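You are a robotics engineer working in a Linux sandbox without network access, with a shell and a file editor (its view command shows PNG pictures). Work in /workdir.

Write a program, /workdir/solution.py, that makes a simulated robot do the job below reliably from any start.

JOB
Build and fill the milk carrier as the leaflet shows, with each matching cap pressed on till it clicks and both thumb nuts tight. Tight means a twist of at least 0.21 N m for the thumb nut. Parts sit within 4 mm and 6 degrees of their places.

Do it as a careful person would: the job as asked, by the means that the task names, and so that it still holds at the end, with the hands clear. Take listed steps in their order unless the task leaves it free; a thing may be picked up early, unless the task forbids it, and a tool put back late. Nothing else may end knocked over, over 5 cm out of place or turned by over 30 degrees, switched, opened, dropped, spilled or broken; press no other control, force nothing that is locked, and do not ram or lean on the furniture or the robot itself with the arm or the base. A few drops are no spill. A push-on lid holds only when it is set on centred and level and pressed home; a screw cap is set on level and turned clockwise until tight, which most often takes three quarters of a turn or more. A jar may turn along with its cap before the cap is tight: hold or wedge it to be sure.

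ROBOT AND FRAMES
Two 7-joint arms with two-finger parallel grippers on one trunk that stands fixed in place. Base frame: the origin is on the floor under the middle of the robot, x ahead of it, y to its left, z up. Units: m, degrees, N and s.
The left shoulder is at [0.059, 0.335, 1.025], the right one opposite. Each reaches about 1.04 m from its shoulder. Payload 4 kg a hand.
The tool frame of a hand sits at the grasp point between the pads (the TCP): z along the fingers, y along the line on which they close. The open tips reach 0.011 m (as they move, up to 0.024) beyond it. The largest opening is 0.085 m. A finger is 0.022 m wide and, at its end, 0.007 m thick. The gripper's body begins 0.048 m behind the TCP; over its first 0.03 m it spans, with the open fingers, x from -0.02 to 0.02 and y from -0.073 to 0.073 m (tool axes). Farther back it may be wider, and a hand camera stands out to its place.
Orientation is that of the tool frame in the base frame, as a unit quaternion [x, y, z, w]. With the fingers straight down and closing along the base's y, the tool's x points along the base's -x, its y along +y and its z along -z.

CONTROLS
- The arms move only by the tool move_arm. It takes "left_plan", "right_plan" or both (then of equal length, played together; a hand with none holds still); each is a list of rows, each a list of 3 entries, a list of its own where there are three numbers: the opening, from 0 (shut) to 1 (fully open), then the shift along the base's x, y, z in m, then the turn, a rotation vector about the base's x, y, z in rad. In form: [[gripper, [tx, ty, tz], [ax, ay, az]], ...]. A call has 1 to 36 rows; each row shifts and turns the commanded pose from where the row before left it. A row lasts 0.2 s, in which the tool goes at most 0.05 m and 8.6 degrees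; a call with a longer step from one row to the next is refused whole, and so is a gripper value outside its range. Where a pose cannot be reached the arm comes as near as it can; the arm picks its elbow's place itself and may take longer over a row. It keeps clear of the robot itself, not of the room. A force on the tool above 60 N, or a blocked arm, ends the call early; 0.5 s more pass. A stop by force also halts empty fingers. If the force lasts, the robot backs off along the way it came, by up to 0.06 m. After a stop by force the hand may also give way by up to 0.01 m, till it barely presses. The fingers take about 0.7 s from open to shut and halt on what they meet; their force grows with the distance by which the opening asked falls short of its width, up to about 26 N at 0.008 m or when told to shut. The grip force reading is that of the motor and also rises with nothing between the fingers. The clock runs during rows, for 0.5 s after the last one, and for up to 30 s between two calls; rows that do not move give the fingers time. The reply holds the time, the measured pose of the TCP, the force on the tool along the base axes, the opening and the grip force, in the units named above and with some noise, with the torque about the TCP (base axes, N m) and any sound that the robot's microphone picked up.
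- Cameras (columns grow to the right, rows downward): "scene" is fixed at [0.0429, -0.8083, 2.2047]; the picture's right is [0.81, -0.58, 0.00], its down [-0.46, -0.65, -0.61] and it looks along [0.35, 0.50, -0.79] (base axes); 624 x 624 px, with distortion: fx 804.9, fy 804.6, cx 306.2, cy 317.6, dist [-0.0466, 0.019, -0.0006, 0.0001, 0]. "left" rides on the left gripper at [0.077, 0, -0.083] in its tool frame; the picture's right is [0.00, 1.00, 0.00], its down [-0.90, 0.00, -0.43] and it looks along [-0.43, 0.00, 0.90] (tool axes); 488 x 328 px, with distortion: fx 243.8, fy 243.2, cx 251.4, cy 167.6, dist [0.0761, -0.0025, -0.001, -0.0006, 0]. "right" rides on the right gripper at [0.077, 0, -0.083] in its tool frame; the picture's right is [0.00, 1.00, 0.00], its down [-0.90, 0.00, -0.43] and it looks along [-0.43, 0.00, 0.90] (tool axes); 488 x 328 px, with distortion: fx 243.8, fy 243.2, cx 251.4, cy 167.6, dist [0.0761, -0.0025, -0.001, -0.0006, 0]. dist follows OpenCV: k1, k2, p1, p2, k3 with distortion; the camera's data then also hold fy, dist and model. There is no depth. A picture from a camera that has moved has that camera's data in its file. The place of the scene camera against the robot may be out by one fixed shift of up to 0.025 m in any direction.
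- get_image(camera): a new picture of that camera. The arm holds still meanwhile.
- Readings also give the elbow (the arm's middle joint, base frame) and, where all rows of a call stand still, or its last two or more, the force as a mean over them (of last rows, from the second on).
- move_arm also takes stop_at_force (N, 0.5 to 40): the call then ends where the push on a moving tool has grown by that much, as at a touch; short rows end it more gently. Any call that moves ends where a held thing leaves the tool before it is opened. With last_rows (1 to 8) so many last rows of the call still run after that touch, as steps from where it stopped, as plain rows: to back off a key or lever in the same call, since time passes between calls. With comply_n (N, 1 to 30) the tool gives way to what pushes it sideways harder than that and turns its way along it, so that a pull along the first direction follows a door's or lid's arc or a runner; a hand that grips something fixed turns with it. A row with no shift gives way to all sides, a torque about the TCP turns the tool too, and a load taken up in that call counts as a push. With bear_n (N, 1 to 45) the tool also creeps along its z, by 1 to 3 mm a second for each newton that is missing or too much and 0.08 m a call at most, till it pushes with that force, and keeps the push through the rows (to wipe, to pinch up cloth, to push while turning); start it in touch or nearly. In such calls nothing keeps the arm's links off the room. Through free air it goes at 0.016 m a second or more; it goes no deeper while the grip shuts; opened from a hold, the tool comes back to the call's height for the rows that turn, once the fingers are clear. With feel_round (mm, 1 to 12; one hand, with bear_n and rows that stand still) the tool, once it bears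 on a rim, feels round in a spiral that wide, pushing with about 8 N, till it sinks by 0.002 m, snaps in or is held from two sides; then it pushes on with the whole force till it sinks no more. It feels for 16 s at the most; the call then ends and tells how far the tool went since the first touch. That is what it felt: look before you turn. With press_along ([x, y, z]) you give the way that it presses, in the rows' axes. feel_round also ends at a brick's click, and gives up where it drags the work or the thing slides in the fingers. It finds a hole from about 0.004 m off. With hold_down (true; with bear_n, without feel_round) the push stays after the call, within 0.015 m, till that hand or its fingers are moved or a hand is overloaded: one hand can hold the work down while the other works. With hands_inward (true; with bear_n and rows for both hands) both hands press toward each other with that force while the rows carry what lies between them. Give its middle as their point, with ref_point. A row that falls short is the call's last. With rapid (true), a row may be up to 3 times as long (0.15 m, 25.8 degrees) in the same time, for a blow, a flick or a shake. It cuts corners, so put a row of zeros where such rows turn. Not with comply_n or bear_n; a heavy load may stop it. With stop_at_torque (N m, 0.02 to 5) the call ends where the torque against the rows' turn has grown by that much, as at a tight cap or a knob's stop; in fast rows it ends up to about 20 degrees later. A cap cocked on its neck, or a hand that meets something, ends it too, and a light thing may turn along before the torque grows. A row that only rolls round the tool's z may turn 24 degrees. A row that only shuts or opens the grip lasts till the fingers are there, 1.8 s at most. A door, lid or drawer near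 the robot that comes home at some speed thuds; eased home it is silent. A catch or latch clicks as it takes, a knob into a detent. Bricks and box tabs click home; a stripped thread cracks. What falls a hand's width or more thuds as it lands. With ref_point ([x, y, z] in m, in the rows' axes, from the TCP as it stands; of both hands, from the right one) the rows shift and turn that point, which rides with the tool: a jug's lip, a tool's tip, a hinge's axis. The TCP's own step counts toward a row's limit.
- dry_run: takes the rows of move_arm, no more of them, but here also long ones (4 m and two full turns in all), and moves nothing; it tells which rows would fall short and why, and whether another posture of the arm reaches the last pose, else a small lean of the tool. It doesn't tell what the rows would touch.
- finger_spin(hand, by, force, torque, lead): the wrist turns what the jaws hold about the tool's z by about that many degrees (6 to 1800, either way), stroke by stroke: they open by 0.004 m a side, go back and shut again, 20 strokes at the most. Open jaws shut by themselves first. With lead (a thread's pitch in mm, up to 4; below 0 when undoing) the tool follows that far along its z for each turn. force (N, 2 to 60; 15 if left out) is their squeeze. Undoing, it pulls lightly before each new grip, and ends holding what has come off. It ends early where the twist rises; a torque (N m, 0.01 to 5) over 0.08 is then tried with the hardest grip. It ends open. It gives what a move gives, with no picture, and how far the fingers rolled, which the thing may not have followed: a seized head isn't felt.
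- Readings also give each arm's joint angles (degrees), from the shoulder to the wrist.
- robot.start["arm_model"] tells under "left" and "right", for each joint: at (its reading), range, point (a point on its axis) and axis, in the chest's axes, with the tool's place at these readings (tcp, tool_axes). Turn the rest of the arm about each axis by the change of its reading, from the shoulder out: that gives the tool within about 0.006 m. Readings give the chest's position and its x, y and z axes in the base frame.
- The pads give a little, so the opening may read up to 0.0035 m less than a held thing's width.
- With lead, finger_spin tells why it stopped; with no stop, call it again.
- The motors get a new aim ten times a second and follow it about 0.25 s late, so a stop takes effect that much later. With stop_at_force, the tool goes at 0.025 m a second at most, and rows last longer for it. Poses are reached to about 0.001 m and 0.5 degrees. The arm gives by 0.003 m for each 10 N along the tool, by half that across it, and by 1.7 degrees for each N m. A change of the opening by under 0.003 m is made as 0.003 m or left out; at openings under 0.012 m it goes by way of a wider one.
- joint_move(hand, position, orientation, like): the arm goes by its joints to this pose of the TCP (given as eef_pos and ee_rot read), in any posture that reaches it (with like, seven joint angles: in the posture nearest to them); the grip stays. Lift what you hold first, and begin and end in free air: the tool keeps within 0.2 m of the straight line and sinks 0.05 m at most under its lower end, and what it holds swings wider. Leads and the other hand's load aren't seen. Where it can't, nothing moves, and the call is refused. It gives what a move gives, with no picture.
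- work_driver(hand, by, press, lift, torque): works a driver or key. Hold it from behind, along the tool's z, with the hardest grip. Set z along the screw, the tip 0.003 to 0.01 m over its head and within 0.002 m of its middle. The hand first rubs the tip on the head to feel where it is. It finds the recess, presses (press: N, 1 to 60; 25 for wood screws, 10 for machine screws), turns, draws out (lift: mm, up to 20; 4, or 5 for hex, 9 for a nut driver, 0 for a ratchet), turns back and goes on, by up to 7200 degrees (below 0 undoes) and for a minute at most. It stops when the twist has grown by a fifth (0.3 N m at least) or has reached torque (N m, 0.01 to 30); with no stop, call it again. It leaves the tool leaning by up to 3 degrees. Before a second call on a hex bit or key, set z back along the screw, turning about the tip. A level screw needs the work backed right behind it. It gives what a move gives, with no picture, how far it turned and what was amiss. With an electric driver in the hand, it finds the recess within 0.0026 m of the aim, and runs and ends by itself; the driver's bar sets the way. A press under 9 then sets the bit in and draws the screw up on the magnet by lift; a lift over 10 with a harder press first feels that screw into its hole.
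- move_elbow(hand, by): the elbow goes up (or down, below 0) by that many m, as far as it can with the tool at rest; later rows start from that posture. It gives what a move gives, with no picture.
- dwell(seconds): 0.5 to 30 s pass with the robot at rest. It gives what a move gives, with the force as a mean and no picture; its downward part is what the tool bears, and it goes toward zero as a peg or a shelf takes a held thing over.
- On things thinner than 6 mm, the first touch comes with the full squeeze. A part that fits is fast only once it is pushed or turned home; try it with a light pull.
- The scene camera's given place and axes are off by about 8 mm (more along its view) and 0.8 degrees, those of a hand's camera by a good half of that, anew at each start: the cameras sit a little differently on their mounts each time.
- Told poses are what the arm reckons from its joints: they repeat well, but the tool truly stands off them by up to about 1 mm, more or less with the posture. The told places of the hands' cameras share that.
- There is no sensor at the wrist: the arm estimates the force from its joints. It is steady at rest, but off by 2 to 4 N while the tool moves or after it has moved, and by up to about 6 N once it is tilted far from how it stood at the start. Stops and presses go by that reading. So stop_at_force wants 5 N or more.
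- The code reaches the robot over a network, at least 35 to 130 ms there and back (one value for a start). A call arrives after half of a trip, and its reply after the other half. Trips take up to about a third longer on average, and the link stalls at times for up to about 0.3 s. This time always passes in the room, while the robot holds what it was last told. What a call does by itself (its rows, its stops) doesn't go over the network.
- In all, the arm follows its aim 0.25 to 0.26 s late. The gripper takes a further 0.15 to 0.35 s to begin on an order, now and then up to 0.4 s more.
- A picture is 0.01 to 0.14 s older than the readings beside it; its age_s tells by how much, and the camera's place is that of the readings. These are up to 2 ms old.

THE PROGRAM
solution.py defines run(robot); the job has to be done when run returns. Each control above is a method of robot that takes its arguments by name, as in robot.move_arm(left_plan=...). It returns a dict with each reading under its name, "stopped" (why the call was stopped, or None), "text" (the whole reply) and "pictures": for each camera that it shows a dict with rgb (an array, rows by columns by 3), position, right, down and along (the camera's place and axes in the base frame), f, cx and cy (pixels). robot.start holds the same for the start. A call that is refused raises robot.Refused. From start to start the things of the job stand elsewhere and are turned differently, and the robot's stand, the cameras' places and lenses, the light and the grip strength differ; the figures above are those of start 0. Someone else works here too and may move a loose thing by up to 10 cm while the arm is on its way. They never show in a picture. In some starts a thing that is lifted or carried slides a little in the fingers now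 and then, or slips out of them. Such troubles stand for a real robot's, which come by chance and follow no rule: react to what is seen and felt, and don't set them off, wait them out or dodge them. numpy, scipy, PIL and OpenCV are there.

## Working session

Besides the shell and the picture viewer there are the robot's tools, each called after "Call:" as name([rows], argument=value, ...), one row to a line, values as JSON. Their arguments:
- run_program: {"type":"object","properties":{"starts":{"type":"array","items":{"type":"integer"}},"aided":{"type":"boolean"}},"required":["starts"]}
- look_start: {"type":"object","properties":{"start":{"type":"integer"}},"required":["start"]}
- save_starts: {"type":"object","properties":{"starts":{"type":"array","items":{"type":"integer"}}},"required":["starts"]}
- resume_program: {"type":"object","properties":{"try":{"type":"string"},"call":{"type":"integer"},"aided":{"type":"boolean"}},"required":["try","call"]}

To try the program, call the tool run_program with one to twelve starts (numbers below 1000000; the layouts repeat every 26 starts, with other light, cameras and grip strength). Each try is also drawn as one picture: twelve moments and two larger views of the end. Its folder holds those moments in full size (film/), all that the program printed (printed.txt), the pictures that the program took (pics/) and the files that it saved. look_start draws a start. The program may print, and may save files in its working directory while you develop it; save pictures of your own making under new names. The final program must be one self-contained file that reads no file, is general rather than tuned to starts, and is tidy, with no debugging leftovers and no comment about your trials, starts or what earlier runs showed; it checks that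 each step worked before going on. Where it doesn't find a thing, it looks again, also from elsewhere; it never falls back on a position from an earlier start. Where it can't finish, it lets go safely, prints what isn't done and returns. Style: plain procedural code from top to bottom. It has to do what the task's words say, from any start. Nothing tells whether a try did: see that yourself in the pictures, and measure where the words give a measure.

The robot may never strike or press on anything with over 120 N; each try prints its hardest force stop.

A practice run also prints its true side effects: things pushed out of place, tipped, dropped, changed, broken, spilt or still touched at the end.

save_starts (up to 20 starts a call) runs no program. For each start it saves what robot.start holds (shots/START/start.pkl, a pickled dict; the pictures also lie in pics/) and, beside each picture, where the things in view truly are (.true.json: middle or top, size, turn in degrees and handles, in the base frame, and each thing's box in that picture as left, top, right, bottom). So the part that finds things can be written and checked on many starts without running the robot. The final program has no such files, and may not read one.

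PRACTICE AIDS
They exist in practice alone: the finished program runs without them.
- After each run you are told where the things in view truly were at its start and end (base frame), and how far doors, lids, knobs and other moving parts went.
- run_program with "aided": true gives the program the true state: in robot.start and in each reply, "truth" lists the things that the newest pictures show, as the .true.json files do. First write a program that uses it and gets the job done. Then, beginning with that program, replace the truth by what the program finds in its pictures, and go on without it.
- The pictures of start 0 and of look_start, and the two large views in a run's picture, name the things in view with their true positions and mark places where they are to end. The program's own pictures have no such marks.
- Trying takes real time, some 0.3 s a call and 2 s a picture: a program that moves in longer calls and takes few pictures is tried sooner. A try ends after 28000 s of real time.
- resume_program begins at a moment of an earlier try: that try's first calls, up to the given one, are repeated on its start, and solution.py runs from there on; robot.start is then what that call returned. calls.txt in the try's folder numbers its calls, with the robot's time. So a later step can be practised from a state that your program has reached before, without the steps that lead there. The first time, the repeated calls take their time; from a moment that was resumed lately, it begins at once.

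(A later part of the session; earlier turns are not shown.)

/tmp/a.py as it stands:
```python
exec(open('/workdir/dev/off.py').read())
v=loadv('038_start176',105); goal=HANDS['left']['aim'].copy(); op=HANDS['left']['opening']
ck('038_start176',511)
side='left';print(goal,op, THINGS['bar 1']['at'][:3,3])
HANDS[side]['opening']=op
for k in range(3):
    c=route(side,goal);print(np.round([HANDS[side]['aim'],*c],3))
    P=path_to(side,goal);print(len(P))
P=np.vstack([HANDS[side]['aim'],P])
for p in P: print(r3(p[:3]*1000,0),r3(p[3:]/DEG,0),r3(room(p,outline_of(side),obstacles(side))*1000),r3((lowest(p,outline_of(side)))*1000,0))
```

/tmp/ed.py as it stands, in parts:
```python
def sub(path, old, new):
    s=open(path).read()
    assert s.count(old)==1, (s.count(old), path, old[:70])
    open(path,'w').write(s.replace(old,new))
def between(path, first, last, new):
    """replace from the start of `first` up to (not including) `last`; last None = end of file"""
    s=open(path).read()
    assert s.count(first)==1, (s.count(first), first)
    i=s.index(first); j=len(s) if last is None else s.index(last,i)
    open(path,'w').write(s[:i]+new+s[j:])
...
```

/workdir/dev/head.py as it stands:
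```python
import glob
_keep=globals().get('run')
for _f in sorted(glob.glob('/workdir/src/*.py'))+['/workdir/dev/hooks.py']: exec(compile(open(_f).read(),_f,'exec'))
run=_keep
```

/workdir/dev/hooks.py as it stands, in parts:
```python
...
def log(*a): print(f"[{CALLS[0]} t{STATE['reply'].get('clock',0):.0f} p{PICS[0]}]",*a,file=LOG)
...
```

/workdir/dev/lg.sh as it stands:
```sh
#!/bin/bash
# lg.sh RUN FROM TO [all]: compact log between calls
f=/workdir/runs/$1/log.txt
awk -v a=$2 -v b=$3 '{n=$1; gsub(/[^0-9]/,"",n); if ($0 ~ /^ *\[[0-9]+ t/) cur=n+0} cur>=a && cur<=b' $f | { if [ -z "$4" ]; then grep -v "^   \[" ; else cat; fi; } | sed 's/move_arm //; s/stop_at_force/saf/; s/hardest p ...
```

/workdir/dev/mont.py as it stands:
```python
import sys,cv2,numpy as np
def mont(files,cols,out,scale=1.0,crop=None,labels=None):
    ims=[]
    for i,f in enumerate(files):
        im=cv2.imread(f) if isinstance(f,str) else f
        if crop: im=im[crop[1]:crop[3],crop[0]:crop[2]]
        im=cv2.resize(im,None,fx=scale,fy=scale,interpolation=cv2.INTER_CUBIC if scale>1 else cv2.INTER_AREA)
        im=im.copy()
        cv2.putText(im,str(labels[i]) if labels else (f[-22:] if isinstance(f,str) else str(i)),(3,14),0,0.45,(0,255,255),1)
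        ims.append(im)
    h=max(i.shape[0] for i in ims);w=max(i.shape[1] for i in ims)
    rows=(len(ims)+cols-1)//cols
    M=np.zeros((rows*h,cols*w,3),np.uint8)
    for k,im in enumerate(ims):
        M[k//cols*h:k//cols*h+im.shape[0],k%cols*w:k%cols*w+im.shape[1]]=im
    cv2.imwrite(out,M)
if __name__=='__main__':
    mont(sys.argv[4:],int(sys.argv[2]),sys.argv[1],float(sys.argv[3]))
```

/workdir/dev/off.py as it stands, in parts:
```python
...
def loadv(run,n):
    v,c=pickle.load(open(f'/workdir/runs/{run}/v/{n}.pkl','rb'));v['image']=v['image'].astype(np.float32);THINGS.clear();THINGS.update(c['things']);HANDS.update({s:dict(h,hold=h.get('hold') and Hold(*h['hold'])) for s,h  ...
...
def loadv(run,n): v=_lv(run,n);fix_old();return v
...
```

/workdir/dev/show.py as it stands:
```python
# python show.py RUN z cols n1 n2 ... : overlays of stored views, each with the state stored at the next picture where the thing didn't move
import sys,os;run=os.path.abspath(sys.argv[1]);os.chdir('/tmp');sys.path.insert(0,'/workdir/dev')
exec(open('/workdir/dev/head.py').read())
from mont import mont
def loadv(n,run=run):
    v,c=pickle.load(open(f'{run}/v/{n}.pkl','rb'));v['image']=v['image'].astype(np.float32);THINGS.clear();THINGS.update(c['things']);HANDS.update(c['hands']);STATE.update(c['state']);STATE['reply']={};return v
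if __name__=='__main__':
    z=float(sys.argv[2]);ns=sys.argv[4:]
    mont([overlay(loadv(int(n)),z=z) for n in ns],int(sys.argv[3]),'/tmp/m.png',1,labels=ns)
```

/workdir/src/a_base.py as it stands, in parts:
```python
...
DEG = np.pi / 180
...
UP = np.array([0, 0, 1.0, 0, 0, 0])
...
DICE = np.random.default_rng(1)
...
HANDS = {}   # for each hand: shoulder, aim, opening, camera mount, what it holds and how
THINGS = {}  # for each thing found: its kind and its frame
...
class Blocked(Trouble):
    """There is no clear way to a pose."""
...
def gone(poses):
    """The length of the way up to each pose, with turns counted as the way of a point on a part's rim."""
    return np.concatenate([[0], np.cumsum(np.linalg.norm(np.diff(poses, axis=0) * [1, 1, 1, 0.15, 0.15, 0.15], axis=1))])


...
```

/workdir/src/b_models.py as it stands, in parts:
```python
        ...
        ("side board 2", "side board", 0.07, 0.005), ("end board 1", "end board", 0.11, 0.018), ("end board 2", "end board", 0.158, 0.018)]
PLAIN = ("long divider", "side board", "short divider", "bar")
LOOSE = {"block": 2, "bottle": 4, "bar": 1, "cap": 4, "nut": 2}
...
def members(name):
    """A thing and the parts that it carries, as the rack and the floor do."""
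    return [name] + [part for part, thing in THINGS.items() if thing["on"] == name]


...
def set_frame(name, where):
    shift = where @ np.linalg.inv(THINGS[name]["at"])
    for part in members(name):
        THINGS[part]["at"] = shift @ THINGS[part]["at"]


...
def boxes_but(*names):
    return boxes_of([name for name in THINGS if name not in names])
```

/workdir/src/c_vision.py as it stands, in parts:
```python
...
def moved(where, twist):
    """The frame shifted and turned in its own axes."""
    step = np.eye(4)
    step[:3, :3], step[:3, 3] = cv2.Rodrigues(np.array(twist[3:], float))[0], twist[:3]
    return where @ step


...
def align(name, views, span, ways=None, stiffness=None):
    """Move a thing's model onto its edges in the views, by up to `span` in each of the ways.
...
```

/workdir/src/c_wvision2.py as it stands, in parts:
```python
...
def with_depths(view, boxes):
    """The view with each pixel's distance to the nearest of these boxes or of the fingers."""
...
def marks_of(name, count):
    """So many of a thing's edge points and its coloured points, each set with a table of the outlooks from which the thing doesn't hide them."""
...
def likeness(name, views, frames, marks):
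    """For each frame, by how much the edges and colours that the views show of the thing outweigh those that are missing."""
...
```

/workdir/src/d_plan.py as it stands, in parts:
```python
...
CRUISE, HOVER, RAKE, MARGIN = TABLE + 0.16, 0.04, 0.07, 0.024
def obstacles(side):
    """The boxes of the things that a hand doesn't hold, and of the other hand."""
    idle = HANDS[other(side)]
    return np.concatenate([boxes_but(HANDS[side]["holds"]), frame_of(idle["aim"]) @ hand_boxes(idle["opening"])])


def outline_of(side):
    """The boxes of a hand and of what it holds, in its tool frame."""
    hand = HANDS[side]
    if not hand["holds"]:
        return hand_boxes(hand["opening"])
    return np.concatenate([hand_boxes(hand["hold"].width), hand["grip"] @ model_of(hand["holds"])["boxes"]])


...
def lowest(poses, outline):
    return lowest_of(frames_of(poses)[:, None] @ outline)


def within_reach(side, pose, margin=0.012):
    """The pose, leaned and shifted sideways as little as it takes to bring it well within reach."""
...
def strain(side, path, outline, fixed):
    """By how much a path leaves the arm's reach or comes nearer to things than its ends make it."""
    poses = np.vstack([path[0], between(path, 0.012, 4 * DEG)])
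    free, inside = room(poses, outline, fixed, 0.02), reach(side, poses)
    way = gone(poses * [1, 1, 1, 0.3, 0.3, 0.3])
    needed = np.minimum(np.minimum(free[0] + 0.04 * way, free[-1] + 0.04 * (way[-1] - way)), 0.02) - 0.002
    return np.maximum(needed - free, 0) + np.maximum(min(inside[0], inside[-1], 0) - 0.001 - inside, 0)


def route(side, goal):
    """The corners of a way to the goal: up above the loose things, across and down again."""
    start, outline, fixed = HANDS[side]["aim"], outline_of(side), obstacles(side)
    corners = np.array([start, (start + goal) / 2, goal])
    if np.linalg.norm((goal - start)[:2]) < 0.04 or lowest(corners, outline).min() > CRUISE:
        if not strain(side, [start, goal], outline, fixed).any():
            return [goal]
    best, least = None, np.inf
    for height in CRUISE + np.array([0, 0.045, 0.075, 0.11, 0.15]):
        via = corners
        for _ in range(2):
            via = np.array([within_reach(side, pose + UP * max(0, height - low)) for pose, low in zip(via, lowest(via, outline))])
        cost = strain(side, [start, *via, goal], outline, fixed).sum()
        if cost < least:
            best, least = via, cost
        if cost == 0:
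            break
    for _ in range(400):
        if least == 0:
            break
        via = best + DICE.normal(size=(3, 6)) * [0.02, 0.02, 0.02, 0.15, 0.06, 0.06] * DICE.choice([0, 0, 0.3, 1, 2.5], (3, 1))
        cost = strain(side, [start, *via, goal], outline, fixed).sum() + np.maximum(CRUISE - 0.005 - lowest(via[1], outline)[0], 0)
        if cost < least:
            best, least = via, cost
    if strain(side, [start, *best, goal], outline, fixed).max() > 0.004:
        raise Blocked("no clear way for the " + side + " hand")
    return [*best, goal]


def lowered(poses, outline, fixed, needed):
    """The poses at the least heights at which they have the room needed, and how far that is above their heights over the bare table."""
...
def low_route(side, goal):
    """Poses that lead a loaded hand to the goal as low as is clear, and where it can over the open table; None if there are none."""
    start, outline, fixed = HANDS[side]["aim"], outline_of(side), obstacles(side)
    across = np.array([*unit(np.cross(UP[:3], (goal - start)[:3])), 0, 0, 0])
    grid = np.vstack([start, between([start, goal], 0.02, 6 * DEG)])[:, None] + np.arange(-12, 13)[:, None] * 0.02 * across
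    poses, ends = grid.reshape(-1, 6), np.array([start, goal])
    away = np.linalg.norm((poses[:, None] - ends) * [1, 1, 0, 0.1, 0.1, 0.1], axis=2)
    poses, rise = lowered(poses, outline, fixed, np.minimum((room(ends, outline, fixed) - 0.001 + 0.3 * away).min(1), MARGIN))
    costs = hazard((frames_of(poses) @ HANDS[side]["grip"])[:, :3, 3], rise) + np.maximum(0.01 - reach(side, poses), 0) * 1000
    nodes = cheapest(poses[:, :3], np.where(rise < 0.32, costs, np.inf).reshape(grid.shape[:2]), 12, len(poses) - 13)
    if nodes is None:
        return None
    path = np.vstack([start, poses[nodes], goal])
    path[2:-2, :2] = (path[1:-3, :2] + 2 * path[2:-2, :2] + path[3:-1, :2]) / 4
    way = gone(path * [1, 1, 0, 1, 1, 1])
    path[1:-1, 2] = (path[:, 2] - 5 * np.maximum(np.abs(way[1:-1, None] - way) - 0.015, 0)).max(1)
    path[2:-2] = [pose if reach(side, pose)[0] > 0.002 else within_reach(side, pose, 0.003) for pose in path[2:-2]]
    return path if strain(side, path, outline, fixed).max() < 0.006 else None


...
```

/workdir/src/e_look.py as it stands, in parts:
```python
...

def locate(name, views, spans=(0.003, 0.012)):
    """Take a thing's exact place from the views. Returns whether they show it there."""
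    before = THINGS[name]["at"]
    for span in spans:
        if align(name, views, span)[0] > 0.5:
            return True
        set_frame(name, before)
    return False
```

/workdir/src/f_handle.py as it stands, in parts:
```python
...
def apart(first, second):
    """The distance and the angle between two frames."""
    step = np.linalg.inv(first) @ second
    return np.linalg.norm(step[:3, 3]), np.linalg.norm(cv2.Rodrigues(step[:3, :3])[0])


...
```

```bash
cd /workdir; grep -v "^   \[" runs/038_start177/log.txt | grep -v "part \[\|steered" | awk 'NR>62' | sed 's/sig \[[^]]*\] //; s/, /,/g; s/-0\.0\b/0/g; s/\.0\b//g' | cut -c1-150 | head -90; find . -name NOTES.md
```

```text
[175 t383 p55] TAKE end board 2 left 19.9 grip [-30.3,0,157.6] rot[0,177,0] to [596.2,218.9,756] rot[0,0,-175.8]
[177 t390 p56] align rack [56] 0.003 share 0.80 d [0.7,-0.1,0] rot[0,0,-0.1]
[180 t396 p56] took True
[183 t408 p57] align floor [57] 0.003 share 0.89 d [0.2,-0.5,0] rot[0,0,0.2]
[185 t410 p58] SLID end board 2 [-29.3,0,-32.1] rot[0,11.8,0] grounded
[188 t417 p59] align floor [59] 0.003 share 0.89 d [-0.2,-0.2,0] rot[0,0,0]
[297 t522 p60] align floor [60] 0.003 share 0.81 d [0,0.6,0] rot[0,0,0]
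[297 t522 p60] align end board 2 [60] 0.003 share 0.77 d [-0.4,0.1,0] rot[0,0,0.3]
[298 t524 p60] CHECKPOINT 298 seated end board
[298 t524 p60] SEAT long divider [0,0,0] rot[0,0,90]
[298 t524 p60] TAKE long divider left 16.6 grip [-13.3,0,61.6] rot[179.9,0,4.7] to [602.9,128.1,756] rot[0,0,-85.6]
[302 t528 p62] align rack [62] 0.003 share 0.47 d [-3.3,-1.6,0] rot[0,0,-1]
[302 t528 p62] align rack [62] 0.012 share 0.48 d [-3.3,-1.6,0] rot[0,0,-1]
[302 t528 p62] FIND AGAIN rack
[304 t530 p63] align rack [63] 0.003 share 0.52 d [-0.7,-1.6,0] rot[0,0,0]
[304 t530 p63] align rack [63] 0.003 share 0.54 d [-0.6,-0.4,0] rot[0,0,-0.3]
[304 t530 p63] align rack [63] 0.003 share 0.53 d [1.3,-1.8,0] rot[0,0,0.8]
[304 t530 p63] align rack [63] 0.003 share 0.53 d [-0.5,-0.3,0] rot[0,0,-1.1]
[304 t530 p63] align rack [63] 0.003 share 0.63 d [1.1,1.8,0] rot[0,0,1.6]
[304 t530 p63] align rack [63] 0.003 share 0.54 d [-0.4,-0.1,0] rot[0,0,-1.6]
[304 t530 p63] align rack [63] 0.003 share 0.57 d [1.5,-0.1,0] rot[0,0,-2.2]
[304 t530 p63] align rack [63] 0.003 share 0.58 d [-0.9,-1.1,0] rot[0,0,2.3]
[304 t530 p63] took False
[304 t530 p63] TAKE long divider left 16.6 grip [-13.3,0,61.6] rot[179.9,0,4.7] to [602.9,128.1,756] rot[0,0,-85.6]
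[308 t535 p65] align rack [65] 0.003 share 0.51 d [-0.6,0.9,0] rot[0,0,-0.1]
[321 t558 p70] LOOKED long divider True merit 0.20 [730.4,366.3,745.3] rot[0,0,177.5] views 66 70 19s
[321 t558 p70] took False
[321 t558 p70] TAKE long divider left 16.4 grip [13.3,0,61.6] rot[0,-177,0] to [602.9,128.1,756] rot[0,0,94.4]
[325 t580 p72] align long divider [72] 0.003 share 0.69 d [0.3,0.2,0] rot[0,0,-0.3]
[338 t603 p77] LOOKED long divider True merit 0.21 [730.4,366.5,745.2] rot[0,0,177.5] views 73 77 19s
[338 t603 p77] took False
[338 t603 p77] TAKE long divider left 17.2 grip [14.5,0,61.7] rot[0,-174,0] to [602.9,128.1,756] rot[0,0,94.4]
[342 t624 p79] align long divider [79] 0.003 share 0.66 d [0.4,-0.2,0] rot[0,0,-0.3]
[345 t630 p79] took True
[347 t638 p80] align floor [80] 0.003 share 0.75 d [0.7,0.4,0] rot[0,0,0.2]
[351 t642 p81] align floor [81] 0.003 share 0.85 d [0.1,-0.1,0] rot[0,0,-0.2]
[356 t652 p82] align floor [82] 0.003 share 0.81 d [0.2,0.2,0] rot[0,0,0.2]
[356 t652 p82] align long divider [82] 0.003 share 0.79 d [0,-0.1,0] rot[0,0,0.1]
[357 t653 p82] CHECKPOINT 357 seated long divider
[357 t653 p82] SEAT side board [69,0,0] rot[0,0,90]
[357 t653 p82] TAKE side board 1 left 23 grip [-2.1,0,64.7] rot[179.8,0,7.9] to [672.6,134.2,756] rot[0,0,-85.4]
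[361 t660 p84] align rack [84] 0.003 share 0.44 d [0.5,0,0] rot[0,0,-0.1]
[361 t660 p84] align rack [84] 0.012 share 0.44 d [0.5,0,0] rot[0,0,-0.1]
[361 t660 p84] FIND AGAIN rack
[363 t664 p85] align rack [85] 0.003 share 0.59 d [-0.3,0.5,0] rot[0,0,0.1]
[363 t664 p85] align rack [85] 0.003 share 0.59 d [-0.3,0.5,0] rot[0,0,-0.7]
[363 t664 p85] align rack [85] 0.003 share 0.60 d [1.8,-1.4,0] rot[0,0,1]
[363 t664 p85] align rack [85] 0.003 share 0.57 d [-1.6,-1.4,0] rot[0,0,-1.3]
[363 t664 p85] align rack [85] 0.003 share 0.59 d [3.8,-1.3,0] rot[0,0,1.8]
[363 t664 p85] align rack [85] 0.003 share 0.57 d [-1.3,-1,0] rot[0,0,-1.6]
[363 t664 p85] align rack [85] 0.003 share 0.49 d [2.3,-0.7,0] rot[0,0,1.6]
[363 t664 p85] align rack [85] 0.003 share 0.55 d [-3.1,-0.8,0] rot[0,0,-2.2]
[363 t664 p85] took False
[363 t664 p85] TAKE side board 1 left 23 grip [-2.1,0,64.7] rot[179.8,0,7.9] to [672.6,134.2,756] rot[0,0,-85.4]
[367 t670 p87] align rack [87] 0.003 share 0.47 d [0.5,0.5,0] rot[0,0,-0.1]
[367 t670 p87] align rack [87] 0.012 share 0.48 d [0.5,8.4,0] rot[0,0,-0.2]
[367 t670 p87] FIND AGAIN rack
[369 t673 p88] align rack [88] 0.003 share 0.54 d [-0.3,-0.2,0] rot[0,0,-0.1]
[369 t673 p88] align rack [88] 0.003 share 0.55 d [1.7,-0.1,0] rot[0,0,0.8]
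[369 t673 p88] align rack [88] 0.003 share 0.62 d [-1.8,1.2,0] rot[0,0,-0.9]
[369 t673 p88] align rack [88] 0.003 share 0.62 d [-1.7,1.3,0] rot[0,0,-1.7]
[369 t673 p88] align rack [88] 0.003 share 0.63 d [2.3,-0.5,0] rot[0,0,1.6]
[369 t673 p88] align rack [88] 0.003 share 0.56 d [-1.5,-2.2,0] rot[0,0,-2.3]
[369 t673 p88] align rack [88] 0.003 share 0.45 d [-2.7,-1.5,0] rot[0,0,-1.8]
[369 t673 p88] align rack [88] 0.003 share 0.55 d [3.9,-1.9,0] rot[0,0,2.4]
[369 t673 p88] took False
[369 t673 p88] TAKE side board 1 left 23 grip [-2.1,0,64.7] rot[179.8,0,7.9] to [672.6,134.2,756] rot[0,0,-85.4]
[373 t679 p90] align rack [90] 0.003 share 0.41 d [0.6,0.1,0] rot[0,0,-0.2]
[373 t679 p90] align rack [90] 0.012 share 0.41 d [0.6,0.1,0] rot[0,0,-0.2]
[373 t679 p90] FIND AGAIN rack
[375 t682 p91] align rack [91] 0.003 share 0.59 d [0.2,0.3,0] rot[0,0,0.2]
[375 t682 p91] align rack [91] 0.003 share 0.60 d [0.2,0.3,0] rot[0,0,-0.7]
[375 t682 p91] align rack [91] 0.003 share 0.55 d [1.7,-1.4,0] rot[0,0,0.9]
[375 t682 p91] align rack [91] 0.003 share 0.59 d [0.2,-1.6,0] rot[0,0,-1.4]
[375 t682 p91] align rack [91] 0.003 share 0.55 d [3.7,-1.3,0] rot[0,0,1.7]
[375 t682 p91] align rack [91] 0.003 share 0.57 d [-1.7,-1.4,0] rot[0,0,-2.1]
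[375 t682 p91] align rack [91] 0.003 share 0.58 d [-3.7,-0.8,0] rot[0,0,-2.2]
[375 t682 p91] align rack [91] 0.003 share 0.56 d [3.5,-1.2,0] rot[0,0,2.2]
[375 t682 p91] took False
[375 t682 p91] TAKE side board 1 left 23 grip [-2.1,0,64.7] rot[179.8,0,7.9] to [672.6,134.2,756] rot[0,0,-85.4]
[379 t689 p93] align rack [93] 0.003 share 0.40 d [0.3,0.8,0] rot[0,0,-0.3]
[379 t689 p93] align rack [93] 0.012 share 0.44 d [0.3,3.8,0] rot[0,0,-0.4]
[379 t689 p93] FIND AGAIN rack
[381 t692 p94] align rack [94] 0.003 share 0.63 d [-0.2,1,0] rot[0,0,-0.1]
[381 t692 p94] align rack [94] 0.003 share 0.59 d [1.2,0.2,0] rot[0,0,0.7]
[381 t692 p94] align rack [94] 0.003 share 0.62 d [-0.1,1,0] rot[0,0,-0.9]
[381 t692 p94] align rack [94] 0.003 share 0.54 d [-0.2,-2,0] rot[0,0,-1.7]
[381 t692 p94] align rack [94] 0.003 share 0.59 d [3.3,-1.7,0] rot[0,0,1.5]
[381 t692 p94] align rack [94] 0.003 share 0.52 d [-2.1,-1.9,0] rot[0,0,-2.4]
[381 t692 p94] align rack [94] 0.003 share 0.52 d [-1.6,-1,0] rot[0,0,-2.4]
./NOTES.md
```

```bash
cd /workdir; dev/lg.sh 038_start177 305 345 a | grep -v align | cut -c1-150; python3 dev/show.py runs/038_start177 1.9 2 65 72 79 84
```

```text
   [305 t534] left 4 {} pos[715.5,366.7,934] F[2,1.1,-0.1] op23.9 j[-1,51,6,47,-5,79,8]   
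   [307 t535] left 3 {} pos[715.1,366.3,847] F[1.8,-0.2,-0.8] op23.9 j[-1,55,5,56,-5,67,9]   
   [309 t537] left 10 {'saf': 8} pos[715.6,367,833.2] F[-0.7,0.2,1] op23.9 j[-1,56,5,56,-5,65,9]  stopped in row 6 
   [310 t538] left 2 {} pos[715.6,367,833.3] F[-0.6,0.4,0.4] op23.9 j[-1,56,5,56,-5,65,9]   
   [311 t540] left 5 {} pos[713.5,367.3,872.6] F[2.5,0.8,-1.9] op23.9 j[-1,53,5,54,-5,70,8]   
   [312 t542] left 9 {} pos[673.1,363.8,957.7] F[0.5,-0.6,-0.3] op0 j[0,35,6,75,-5,55,4]   
   [314 t546] left 13 {} pos[728.4,402.8,962.1] F[0.1,1,-0.2] op0 j[-9,61,17,23,-26,100,-79]   
   [316 t550] left 14 {} pos[626,362.2,938.4] F[0.1,0.6,-0.9] op0 j[-3,25,0,104,-2,23,2]   
   [318 t554] left 14 {} pos[731.6,329.7,963.1] F[0.6,0.6,0.7] op0 j[3,61,-12,24,23,98,81]   
   [320 t558] left 18 {} pos[723.4,366.9,965.8] F[1.8,0.2,-1.1] op0 j[-4,57,-5,30,4,94,-1]   
[321 t558 p70] LOOKED long divider True merit 0.20 [730.4,366.3,745.3] rot[0,0,177.5] views 66 70 19s
[321 t558 p70] took False
[321 t558 p70] TAKE long divider left 16.4 grip [13.3,0,61.6] rot[0,-177,0] to [602.9,128.1,756] rot[0,0,94.4]
   [322 t579] left 2 {} pos[714.3,367.7,933.9] F[0.9,-0.7,0.3] op23.9 j[-6,52,-6,47,5,79,4]   
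   [324 t580] left 3 {} pos[714.8,367.1,846.9] F[1,0.3,-1] op23.9 j[-6,55,-6,55,5,67,3]   
   [326 t582] left 10 {'saf': 8} pos[715.6,367.2,833.1] F[0.2,0,1.4] op23.9 j[-6,56,-6,56,5,65,4]  stopped in row 6 
   [327 t583] left 2 {} pos[715.7,367.1,833.1] F[0.7,0,0.9] op23.9 j[-6,56,-6,56,5,65,4]   
   [328 t585] left 5 {} pos[712.9,366.8,873.1] F[1.7,-0.4,-2.1] op23.9 j[-6,54,-6,54,5,70,4]   
   [329 t587] left 9 {} pos[672.7,363.5,957.8] F[1.4,0.8,-0.2] op0 j[-6,36,-6,75,4,56,-2]   
   [331 t591] left 13 {} pos[728.7,402.7,963.5] F[0.7,-0.4,-1.3] op0 j[-10,61,7,22,-18,99,-81]   
   [333 t594] left 14 {} pos[626.2,361.4,938.7] F[0.8,1.7,-0.4] op0 j[-10,25,-8,104,8,24,-5]   
   [335 t598] left 14 {} pos[731.7,329.9,963.2] F[0.8,-0.2,-1.1] op0 j[2,61,-21,23,30,99,79]   
   [337 t603] left 18 {} pos[722.5,365.7,965.9] F[1,-1,-0.2] op0 j[-7,57,-16,30,13,94,-3]   
[338 t603 p77] LOOKED long divider True merit 0.21 [730.4,366.5,745.2] rot[0,0,177.5] views 73 77 19s
[338 t603 p77] took False
[338 t603 p77] TAKE long divider left 17.2 grip [14.5,0,61.7] rot[0,-174,0] to [602.9,128.1,756] rot[0,0,94.4]
   [339 t623] left 2 {} pos[711.7,367.2,936.1] F[1.2,-0.4,-1.2] op20 j[-12,50,-21,52,17,74,-3]   
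   [341 t624] left 3 {} pos[711.7,367.2,846.6] F[1,-0.4,-0.3] op20 j[-12,54,-20,61,18,61,-4]   
   [343 t627] left 10 {'saf': 8} pos[715.2,367.8,806.9] F[1,0,0.9] op20 j[-12,57,-19,62,18,57,-4]   
   [344 t628] left 2 {} pos[715.3,367.7,807.2] F[1.1,0.2,1.1] op12 j[-12,57,-19,62,18,57,-4]   
   [345 t630] left 5 {'saf': 20} pos[715.5,367.3,828.7] F[1.6,0,-2.7] op12 j[-12,56,-19,61,18,60,-3]   
[345 t630 p79] took True
```

View /tmp/m.png

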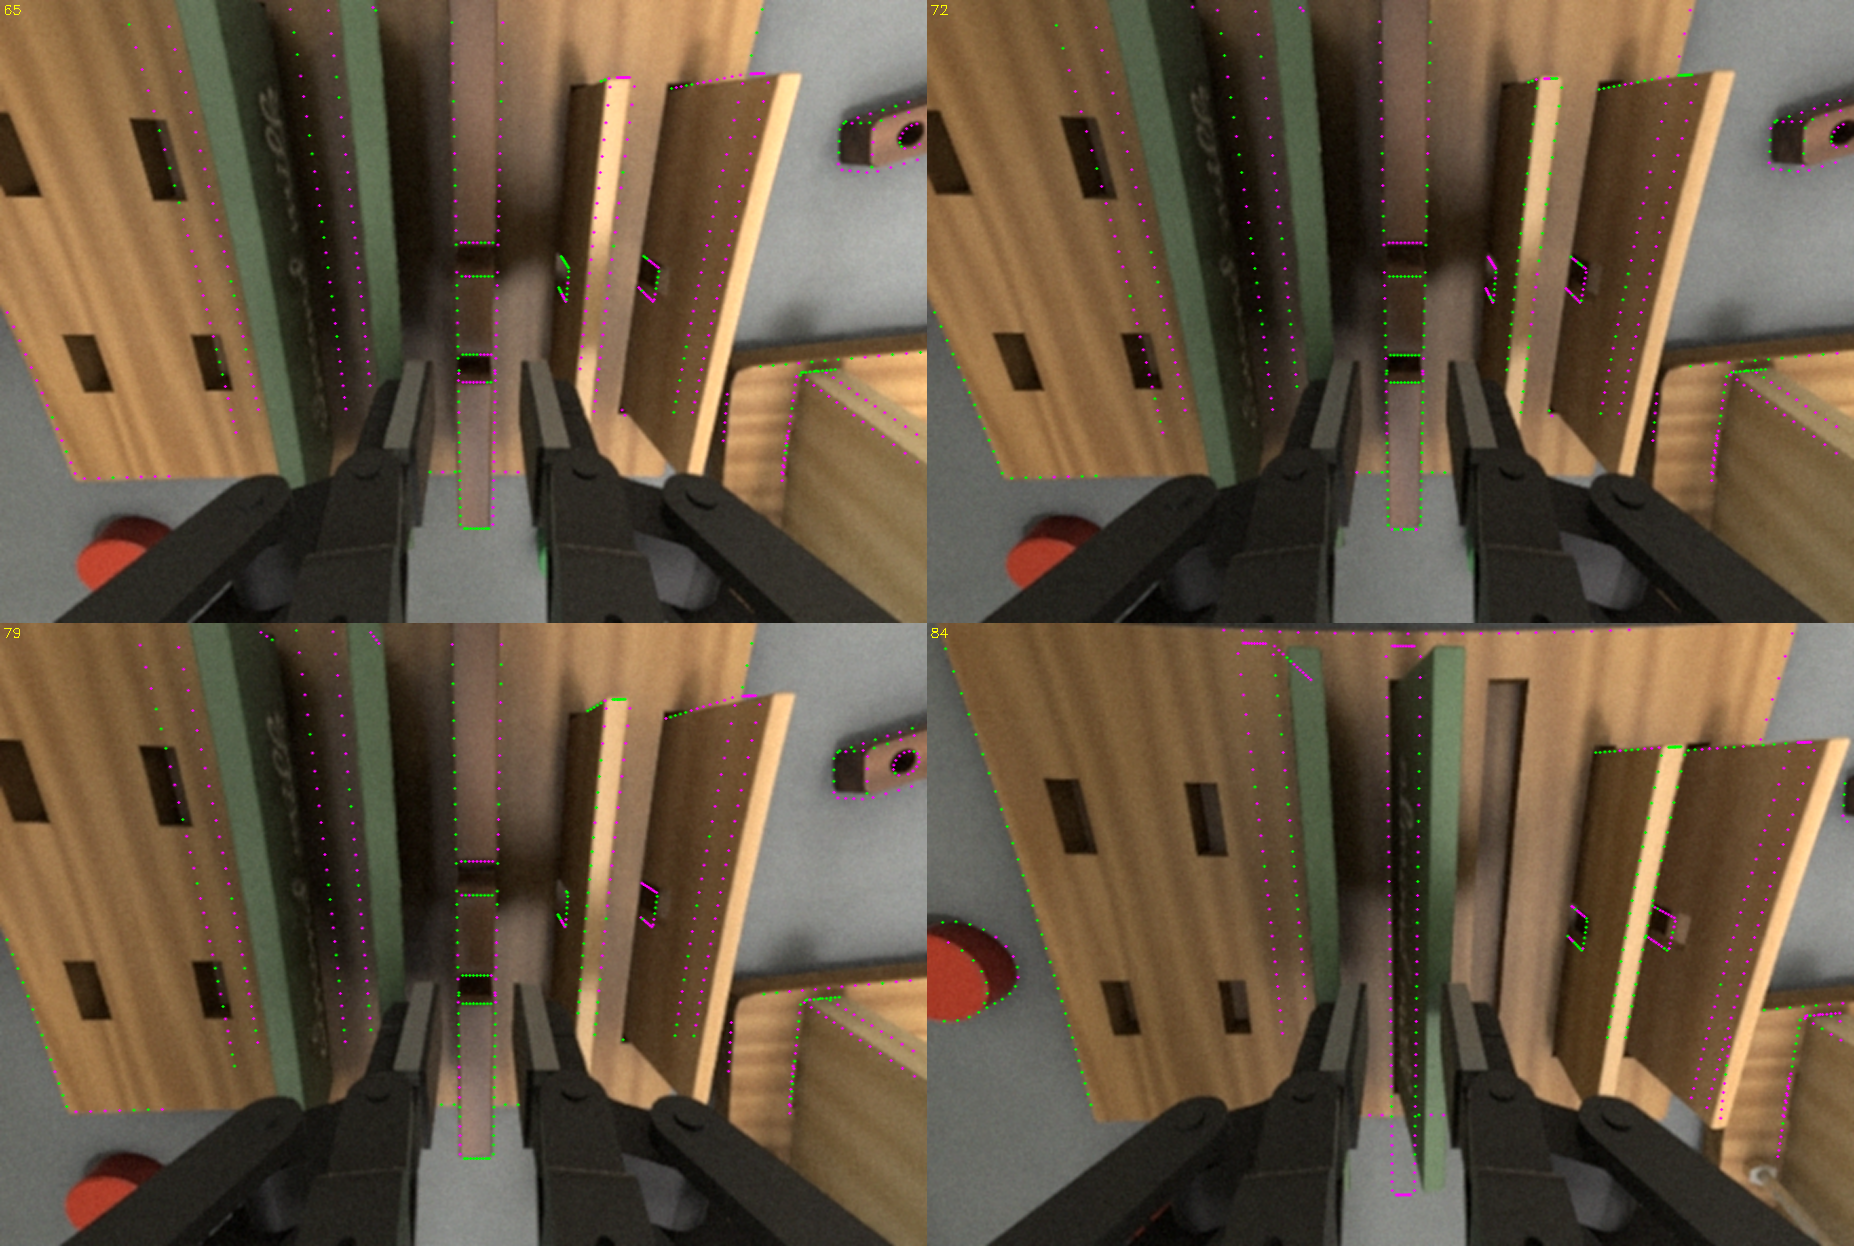

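```bash
cd /workdir; cat > /tmp/e1.py <<'EOF'
exec(open('/workdir/dev/ed.py').read())
sub(D,'''    """By how much a path leaves the arm's reach or comes nearer to things than its ends make it."""''',
'''    """By how much a path leaves the arm's reach or comes nearer to things than its ends make it; and the same if it is to get clear of them before it goes sideways."""''')
sub(D,'''    way = gone(poses * [1, 1, 1, 0.3, 0.3, 0.3])
    needed = np.minimum(np.minimum(free[0] + 0.04 * way, free[-1] + 0.04 * (way[-1] - way)), 0.02) - 0.002
''','''    gain = 0.04 * gone(poses * [1, 1, 1, 0.3, 0.3, 0.3]) + np.outer([0, 0.4], gone(poses * (1 - UP)))
    needed = np.minimum(np.minimum(free[0] + gain, free[-1] + gain[:, -1:] - gain), 0.02) - 0.002
''')
between(D,'def route(side, goal):','    return [*best, goal]\n','''def route(side, goal):
    """The corners of a way to the goal: up above the loose things, across and down again."""
    def cost_of(via):
        return (strain(side, [start, *via, goal], outline, fixed) * [[5], [1]]).sum()

    start, outline, fixed = HANDS[side]["aim"], outline_of(side), obstacles(side)
    corners = np.array([start, (start + goal) / 2, goal])
    if (np.linalg.norm((goal - start)[:2]) < 0.04 or lowest(corners, outline).min() > CRUISE) and cost_of([]) < 0.001:
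        return [goal]
    best, least = None, np.inf
    for height in CRUISE + np.array([0, 0.045, 0.075, 0.11, 0.15]):
        via = corners
        for _ in range(2):
            via = np.array([within_reach(side, pose + UP * max(0, height - low)) for pose, low in zip(via, lowest(via, outline))])
        cost = cost_of(via)
        if cost < least:
            best, least = via, cost
        if least < 0.001:
            break
    for attempt in range(400):
        if least < 0.001 + 0.00005 * attempt:
            break
        via = best + DICE.normal(size=(3, 6)) * [0.02, 0.02, 0.02, 0.15, 0.06, 0.06] * DICE.choice([0, 0, 0.3, 1, 2.5], (3, 1))
        cost = cost_of(via) + 5 * np.maximum(CRUISE - 0.005 - lowest(via[1], outline)[0], 0)
        if cost < least:
            best, least = via, cost
    if strain(side, [start, *best, goal], outline, fixed)[0].max() > 0.004:
        raise Blocked("no clear way for the " + side + " hand")
    return [*best, goal]
''')
sub(D,'strain(side, path, outline, fixed).max() < 0.006','strain(side, path, outline, fixed)[0].max() < 0.006')
EOF
cat dev/ed.py; python3 /tmp/e1.py; sed -n '/^def strain/,/^def lowered/p' src/d_plan.py; python3 /tmp/a.py 2>&1 | tail -42
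```

```text
def sub(path, old, new):
    s=open(path).read()
    assert s.count(old)==1, (s.count(old), path, old[:70])
    open(path,'w').write(s.replace(old,new))
def between(path, first, last, new):
    """replace from the start of `first` up to (not including) `last`; last None = end of file"""
    s=open(path).read()
    assert s.count(first)==1, (s.count(first), first)
    i=s.index(first); j=len(s) if last is None else s.index(last,i)
    open(path,'w').write(s[:i]+new+s[j:])
A,B,C,D,E,F,G=['/workdir/src/'+n+'.py' for n in 'a_base b_models c_vision d_plan e_look f_handle g_build'.split()]
def strain(side, path, outline, fixed):
    """By how much a path leaves the arm's reach or comes nearer to things than its ends make it; and the same if it is to get clear of them before it goes sideways."""
    poses = np.vstack([path[0], between(path, 0.012, 4 * DEG)])
    free, inside = room(poses, outline, fixed, 0.02), reach(side, poses)
    gain = 0.04 * gone(poses * [1, 1, 1, 0.3, 0.3, 0.3]) + np.outer([0, 0.4], gone(poses * (1 - UP)))
    needed = np.minimum(np.minimum(free[0] + gain, free[-1] + gain[:, -1:] - gain), 0.02) - 0.002
    return np.maximum(needed - free, 0) + np.maximum(min(inside[0], inside[-1], 0) - 0.001 - inside, 0)


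def route(side, goal):
    """The corners of a way to the goal: up above the loose things, across and down again."""
    def cost_of(via):
        return (strain(side, [start, *via, goal], outline, fixed) * [[5], [1]]).sum()

    start, outline, fixed = HANDS[side]["aim"], outline_of(side), obstacles(side)
    corners = np.array([start, (start + goal) / 2, goal])
    if (np.linalg.norm((goal - start)[:2]) < 0.04 or lowest(corners, outline).min() > CRUISE) and cost_of([]) < 0.001:
        return [goal]
    best, least = None, np.inf
    for height in CRUISE + np.array([0, 0.045, 0.075, 0.11, 0.15]):
        via = corners
        for _ in range(2):
            via = np.array([within_reach(side, pose + UP * max(0, height - low)) for pose, low in zip(via, lowest(via, outline))])
        cost = cost_of(via)
        if cost < least:
            best, least = via, cost
        if least < 0.001:
            break
    for attempt in range(400):
        if least < 0.001 + 0.00005 * attempt:
            break
        via = best + DICE.normal(size=(3, 6)) * [0.02, 0.02, 0.02, 0.15, 0.06, 0.06] * DICE.choice([0, 0, 0.3, 1, 2.5], (3, 1))
        cost = cost_of(via) + 5 * np.maximum(CRUISE - 0.005 - lowest(via[1], outline)[0], 0)
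        if cost < least:
            best, least = via, cost
    if strain(side, [start, *best, goal], outline, fixed)[0].max() > 0.004:
        raise Blocked("no clear way for the " + side + " hand")
    return [*best, goal]
    return [*best, goal]


def lowered(poses, outline, fixed, needed):
 [ 0.68   0.057  0.971 -0.109  0.016 -0.348]
 [ 0.794  0.05   0.972 -1.306  0.07  -0.611]
 [ 0.794  0.05   0.935 -1.306  0.035 -0.611]]
25
[[ 0.566  0.065  0.924  1.088 -0.002 -0.085]
 [ 0.566  0.065  0.969  1.088 -0.002 -0.085]
 [ 0.68   0.057  0.971 -0.109  0.016 -0.348]
 [ 0.794  0.05   0.972 -1.306  0.07  -0.611]
 [ 0.794  0.05   0.935 -1.306  0.035 -0.611]]
25
[[ 0.566  0.065  0.924  1.088 -0.002 -0.085]
 [ 0.566  0.065  0.969  1.088 -0.002 -0.085]
 [ 0.68   0.057  0.971 -0.109  0.016 -0.348]
 [ 0.794  0.05   0.972 -1.306  0.07  -0.611]
 [ 0.794  0.05   0.935 -1.306  0.035 -0.611]]
25
[566.0, 65.0, 924.0] [62.0, -0.0, -5.0] [0.6] [900.0]
[566.0, 65.0, 946.0] [62.0, -0.0, -5.0] [22.5] [922.0]
[566.0, 65.0, 969.0] [62.0, -0.0, -5.0] [29.9] [945.0]
[566.0, 65.0, 969.0] [62.0, -0.0, -5.0] [29.9] [945.0]
[579.0, 64.0, 969.0] [55.0, -0.0, -7.0] [27.8] [945.0]
[591.0, 63.0, 969.0] [47.0, 0.0, -8.0] [28.2] [945.0]
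[604.0, 63.0, 969.0] [39.0, 0.0, -10.0] [30.0] [945.0]
[617.0, 62.0, 970.0] [32.0, 0.0, -12.0] [30.0] [945.0]
[629.0, 61.0, 970.0] [24.0, 0.0, -13.0] [28.1] [945.0]
[642.0, 60.0, 970.0] [17.0, 1.0, -15.0] [27.5] [945.0]
[655.0, 59.0, 970.0] [9.0, 1.0, -17.0] [28.9] [945.0]
[667.0, 58.0, 970.0] [1.0, 1.0, -18.0] [30.0] [945.0]
[680.0, 57.0, 971.0] [-6.0, 1.0, -20.0] [30.0] [945.0]
[680.0, 57.0, 971.0] [-6.0, 1.0, -20.0] [30.0] [945.0]
[693.0, 57.0, 971.0] [-14.0, 1.0, -22.0] [30.0] [945.0]
[706.0, 56.0, 971.0] [-21.0, 2.0, -23.0] [30.0] [945.0]
[718.0, 55.0, 971.0] [-29.0, 2.0, -25.0] [30.0] [945.0]
[731.0, 54.0, 971.0] [-37.0, 2.0, -27.0] [30.0] [945.0]
[744.0, 53.0, 971.0] [-44.0, 3.0, -28.0] [30.0] [945.0]
[756.0, 52.0, 971.0] [-52.0, 3.0, -30.0] [30.0] [945.0]
[769.0, 51.0, 971.0] [-60.0, 3.0, -32.0] [30.0] [945.0]
[782.0, 50.0, 972.0] [-67.0, 4.0, -33.0] [30.0] [945.0]
[794.0, 50.0, 972.0] [-75.0, 4.0, -35.0] [30.0] [945.0]
[794.0, 50.0, 972.0] [-75.0, 4.0, -35.0] [30.0] [945.0]
[794.0, 50.0, 935.0] [-75.0, 2.0, -35.0] [30.0] [909.0]
[794.0, 50.0, 935.0] [-75.0, 2.0, -35.0] [30.0] [909.0]
```

```bash
cd /workdir; cat > /tmp/e2.py <<'EOF'
exec(open('/workdir/dev/ed.py').read())
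sub(D,'''    return [*best, goal]
    return [*best, goal]
''','''    return [*best, goal]
''')
sub(E,'''def locate(name, views, spans=(0.003, 0.012)):''','''def find_leans(views):
    """Take from the views how far the flat boards lean in the rack's slots. Returns whether any has moved."""
    before = {name: THINGS[name]["at"] for name in members("rack") if THINGS[name]["kind"] in PLAIN}
    for name in 2 * list(before):
        where = THINGS[name]["at"]
        least = max(align(name, views, 0.001, LEANING)[0] + 0.2, 0.55)
        if align(name, views, 0.012, LEANING)[0] < least or apart(where, THINGS[name]["at"])[1] < 2 * DEG:
            THINGS[name]["at"] = where
    return any(THINGS[name]["at"] is not where for name, where in before.items())


def locate(name, views, spans=(0.003, 0.012)):''')
sub(B,'''PLAIN = (''','''LEANING = np.array([[0, 0.0065, 0, 1, 0, 0]]) / 0.06
PLAIN = (''')
EOF
python3 /tmp/e2.py; cat dev/head.py; cat > /tmp/c.py <<'EOF'
exec(open('/workdir/dev/off.py').read())
import glob,re
_al0=align
def leans(): return {n:round(float(np.degrees(Rotation.from_matrix((np.linalg.inv(THINGS['rack']['at'])@THINGS[n]['at'])[:3,:3]).as_rotvec()[0])),1) for n in members('rack') if THINGS[n]['kind'] in PLAIN}
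for run in sys.argv[1:]:
    ns=sorted({int(m) for m in re.findall(r'align rack \[(\d+)\]',open(f'/workdir/runs/{run}/log.txt').read())})[:14]
    for n in ns:
        v=loadv(run,n);t=time.process_time();r=find_leans([v]);t=time.process_time()-t
        s=align('rack',[v],0.003)[0]
        if r or s<0.62: print(run,n,r,'%.2f %.1fs'%(s,t),leans())
EOF
python3 /tmp/c.py 038_start177 038_start163 038_start157 038_start160 038_start161 038_start162 038_start167 038_start172 038_start174 038_start175 038_start176 038_start178
```

```text
import glob
_keep=globals().get('run')
for _f in sorted(glob.glob('/workdir/src/*.py'))+['/workdir/dev/hooks.py']: exec(compile(open(_f).read(),_f,'exec'))
run=_keep
038_start177 62 True 0.47 0.4s {'short divider 1': 0.0, 'short divider 2': 0.0, 'long divider': 0.0, 'side board 1': 0.0, 'side board 2': 11.9}
038_start177 65 True 0.60 0.5s {'short divider 1': 8.8, 'short divider 2': 0.0, 'long divider': 0.0, 'side board 1': 9.3, 'side board 2': 9.0}
038_start177 84 True 0.70 0.4s {'short divider 1': 9.9, 'short divider 2': 0.0, 'side board 1': 0.0, 'side board 2': 10.1}
038_start177 85 True 0.94 0.3s {'short divider 1': 10.1, 'short divider 2': 0.0, 'side board 1': 4.2, 'side board 2': 10.5}
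038_start177 87 False 0.47 0.3s {'short divider 1': 0.0, 'short divider 2': 0.0, 'side board 1': 0.0, 'side board 2': 0.0}
038_start177 88 True 0.66 0.3s {'short divider 1': 0.0, 'short divider 2': -12.3, 'side board 1': 0.0, 'side board 2': 0.0}
038_start177 90 True 0.66 0.3s {'short divider 1': 9.8, 'short divider 2': 0.0, 'side board 1': 0.0, 'side board 2': 10.0}
038_start177 91 True 0.92 0.3s {'short divider 1': 10.1, 'short divider 2': 0.0, 'side board 1': 4.1, 'side board 2': 10.4}
038_start177 93 True 0.63 0.3s {'short divider 1': 5.0, 'short divider 2': -4.1, 'side board 1': 0.0, 'side board 2': 6.8}
038_start177 94 True 0.80 0.3s {'short divider 1': 5.9, 'short divider 2': -3.8, 'side board 1': 0.0, 'side board 2': 7.5}
038_start177 96 True 0.56 0.3s {'short divider 1': 8.9, 'short divider 2': 0.0, 'side board 1': 0.0, 'side board 2': 9.3}
038_start167 40 False 0.55 0.4s {'short divider 1': 0.0, 'short divider 2': 0.0, 'long divider': 0.0, 'side board 1': 0.0, 'side board 2': 0.0}
038_start167 56 False 0.60 0.3s {'short divider 1': 0.0, 'short divider 2': 0.0, 'side board 2': 0.0}
038_start175 51 True 0.66 0.1s {'short divider 1': 0.0, 'short divider 2': 6.1}
```

```bash
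cd /workdir; cat > /tmp/c.py <<'EOF'
exec(open('/workdir/dev/off.py').read())
loadv('038_start177',56);R=THINGS['rack']['at'].copy()
L=np.arange(-12,13,1.5)
for run,n in [('038_start177',k) for k in (62,65,84,87,93)]+[('038_start175',51),('038_start167',40),('038_start167',56)]:
    v=loadv(run,n)
    if '177' in run: set_frame('rack',R)
    print(run,n)
    for name in members('rack'):
        if THINGS[name]['kind'] in PLAIN:
            w=THINGS[name]['at'];out=[]
            for l in L:
                THINGS[name]['at']=moved(w,LEANING[0]*0.06*l*DEG);out.append(align(name,[v],0.001,LEANING)[0])
            THINGS[name]['at']=w
            fs=np.array([moved(w,LEANING[0]*0.06*l*DEG) for l in L]);lk=likeness(name,[with_depths(v,boxes_but(name,*members('rack')))],fs,marks_of(name,250))
            print('  %-16s'%name,' '.join('%2d'%(100*x) for x in out),' | ',' '.join('%3d'%(100*x) for x in lk))
EOF
python3 /tmp/c.py;  python3 dev/show.py runs/038_start175 1.9 2 51
```

```text
038_start177 62
  short divider 1  20 23 24 25 17 20 19 16 17 14 30 28 29 28 41 42 40  |   -5  -1  -4  -3  -4  -5  -5  -4  -5  -4  -5  -3   1  -5  -7  -6   4
  short divider 2  52 50 35 34 44 40 40 42 47 48 46 46 19 23 22 20 21  |   -3   0   0  -1   0   7   1  -2  -1   6   6  -1  -1   0   1   0   3
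  long divider     26 25 19 23 15 17 17 36 44 48 50 48 16 15 14 20 22  |   -5  -3  -5  -9  -9  -8  -8  -5  -2   3  11  -1  -5  -5  -5  -5  -5
  side board 1     41 35 43 36 45 61 63 55 44 33 53 49 49 34  8 47 48  |    5  -7 -14 -17 -19 -19 -16 -17 -19 -20 -21 -14 -13 -17 -17 -15  -5
  side board 2     25 23 14 21 25 28 28 20 24 27 18 20 33 14 36 47 50  |  -27 -28 -30 -26 -21 -18 -17 -16 -10 -10  -6  -1   0  -1   0   0   7
038_start177 65
  short divider 1  25 35 35 19 18 25 17 15 17 19 29 32 30 27 43 40 40  |   -5   0  -2  -4  -3  -4  -5  -5  -6  -5  -5  -1   1  -6  -6  -4   8
  short divider 2  47 51 50 38 41 48 45 30 47 50 50 49 14 14 13 22 22  |   -3   0   2   0   0   9   2  -1   0  10   4   0  -2   0   0  -3   3
  long divider     26 26 19 16 10 14 30 28 37 39 35 36 15 16 13 18 19  |   -3  -1  -4  -6  -8  -8  -8  -7  -1   6   0  -6  -5  -4  -4  -3  -1
  side board 1     50 50 42 48 48 51 44 55 43 40 54 52 52 29  6 48 48  |   -2  -6 -11 -11 -10 -10 -10 -10 -12 -14 -15 -11 -10 -14 -16 -17  -6
  side board 2     18 15 15 21 21 29 29 24 32 22 23 40 40 11 28 42 50  |  -29 -28 -28 -24 -21 -19 -13 -13 -10  -9  -6   1  -3  -2  -2   1   5
038_start177 84
  short divider 1  11 19 16 18 20 15 15 15 17 16 21 20 18 23 29 31 29  |   -2  -1  -1   0   1   3   4   4   3   2   1   7   8   2   0   6  15
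  short divider 2  44 15 24 25 28 27 29 19 34 35 36 34 33 30 30 32 13  |    2   1   2   0   2   7   0   0  -1  10   3  -2  -3   0   3  -3  -4
  side board 1     26 27 19 23 23 24 28 28 28 23 24 32 35 22 28 28 27  |   -8 -15 -17  -4   0   1  -2  -2  -1  -1   7   9   3   1  -1   7  12
  side board 2     24 21 15 15 10 12 15 24 24 16 20 27 25 16 16 42 45  |   -3  -5  -9 -14 -21 -21 -23 -19 -22 -20 -16 -17 -16 -20 -17 -14   0
038_start177 87
  short divider 1  16 18 18 18 18 25 25 16 14 14 19 19 19 17 40 40 39  |   -3  -3  -4  -4  -4  -3  -3  -4  -2  -4  -6  -3   0  -7  -7  -5   6
  short divider 2  47 43 29 26 33 33 32 23 42 41 40 21 23 40 39 34 37  |    0   5   2   4   1   7   2   0   0  11   4   1   4   1   1  -2   3
  side board 1     31 33 33 31 20 13 33 32 31 28 30 17 18 19 39 41 40  |   -3  -5  -1  -7 -11  -1  -2   3   0  -1  -1  -1   4   0   1   8   8
  side board 2     20 16 16  6 14 15 14  7  7 12 24 22 24  8  4 41 54  |  -20 -23 -22 -21 -22 -16 -19 -19 -20 -21 -23 -17 -14 -14  -9  -5   4
038_start177 93
  short divider 1  15 15 23 28 28 19 21 19 16 20 19 16 18 15 35 33 33  |   -6  -6  -6  -5  -3  -2  -2   0  -1  -2  -1   5   5   0   0   6  16
  short divider 2  45 22 21 30 30 32 32 19 43 40 41 43 33 38 36 38 31  |    3   1   2   0   1   8   0   0  -1   9   4  -2  -3   0   3  -1  -3
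  side board 1     19 24 18 20 26 25 24 24 28 30 37 24 32 21 41 39 34  |   -6 -10 -12 -14  -4   2   0  -1  -3  -1   0   7   4   1   3   6  12
  side board 2     20 17 21 23 21 10 11 16 17 19 20 23 25 10 23 25 43  |    2   1 -10 -11 -15 -18 -16 -19 -17 -21 -15 -15 -16 -18 -19 -18  -6
038_start175 51
  short divider 1   4 10 12 21 21 30 46 46 44 42 12 14 22 23  9 14 20  |   -6  -3  -2   2   5   1   6  12   4  -7 -14  -6  -7  -8  -8  -6  -3
  short divider 2  21 25 22 29 28 29 21 44 44 44 37 68 73 70 18 18 29  |   -4  -3  -4  -6  -1  -4  -3  -2   3  -4  -3   0   5  -2  -2   2  -1
038_start167 40
  short divider 1   7 31 29 31 31 26 66 66 66 66 50 52 52 50 50 18 19  |   -5  -5  -5  -1  -3  -3  -1   5   4   1   0   0   0  -2  -2  -2  -2
  short divider 2  18 37 38 36 37 37 70 72 72 70 56 56 56 56 56 30 34  |   -8  -7  -6   4  -2  -7  -4  13  19   4   3   6  13   4   1   2   2
  long divider     45 47 26 28 26 36 72 71 73 72 50 40 38 38 37 44 45  |   10   7   7   6   5   5   6  17  28  12  11  10   8   6   5   3  12
  side board 1     25 19 43 42 41 44 70 70 70 70 70 43 45 44 45 25 19  |   12  11  12  27  -4  -9 -11  -5  31   3   0  -1   1  10  -7 -14 -19
  side board 2     31 31 43 44 45 45 70 70 70 70 70 50 52 52 51 40 35  |    4  -2   0  11   5  -4  -4  -1  27   4  -1  -4   2  11  -8 -13 -15
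038_start167 56
  short divider 1  11 13 36 38 38 40 63 63 63 63 27 42 42 42 21 11 14  |   -4  -4  -4   3   1  -2   0   4   7   3   2   0   4  -1  -1   0   0
  short divider 2  25 27 50 51 52 52 82 82 82 82 38 56 56 57 30 20 10  |    9   7   5  12  10   4   4   9  20   4   6   6  17   5   5   2   2
  side board 2     18 16 18 32 32 15 21 57 54 53  2  4 22 22 24  7  6  |  -20 -24 -18 -12 -11 -15 -15 -13  12  -1 -30 -27 -28 -21 -27 -32 -31
```

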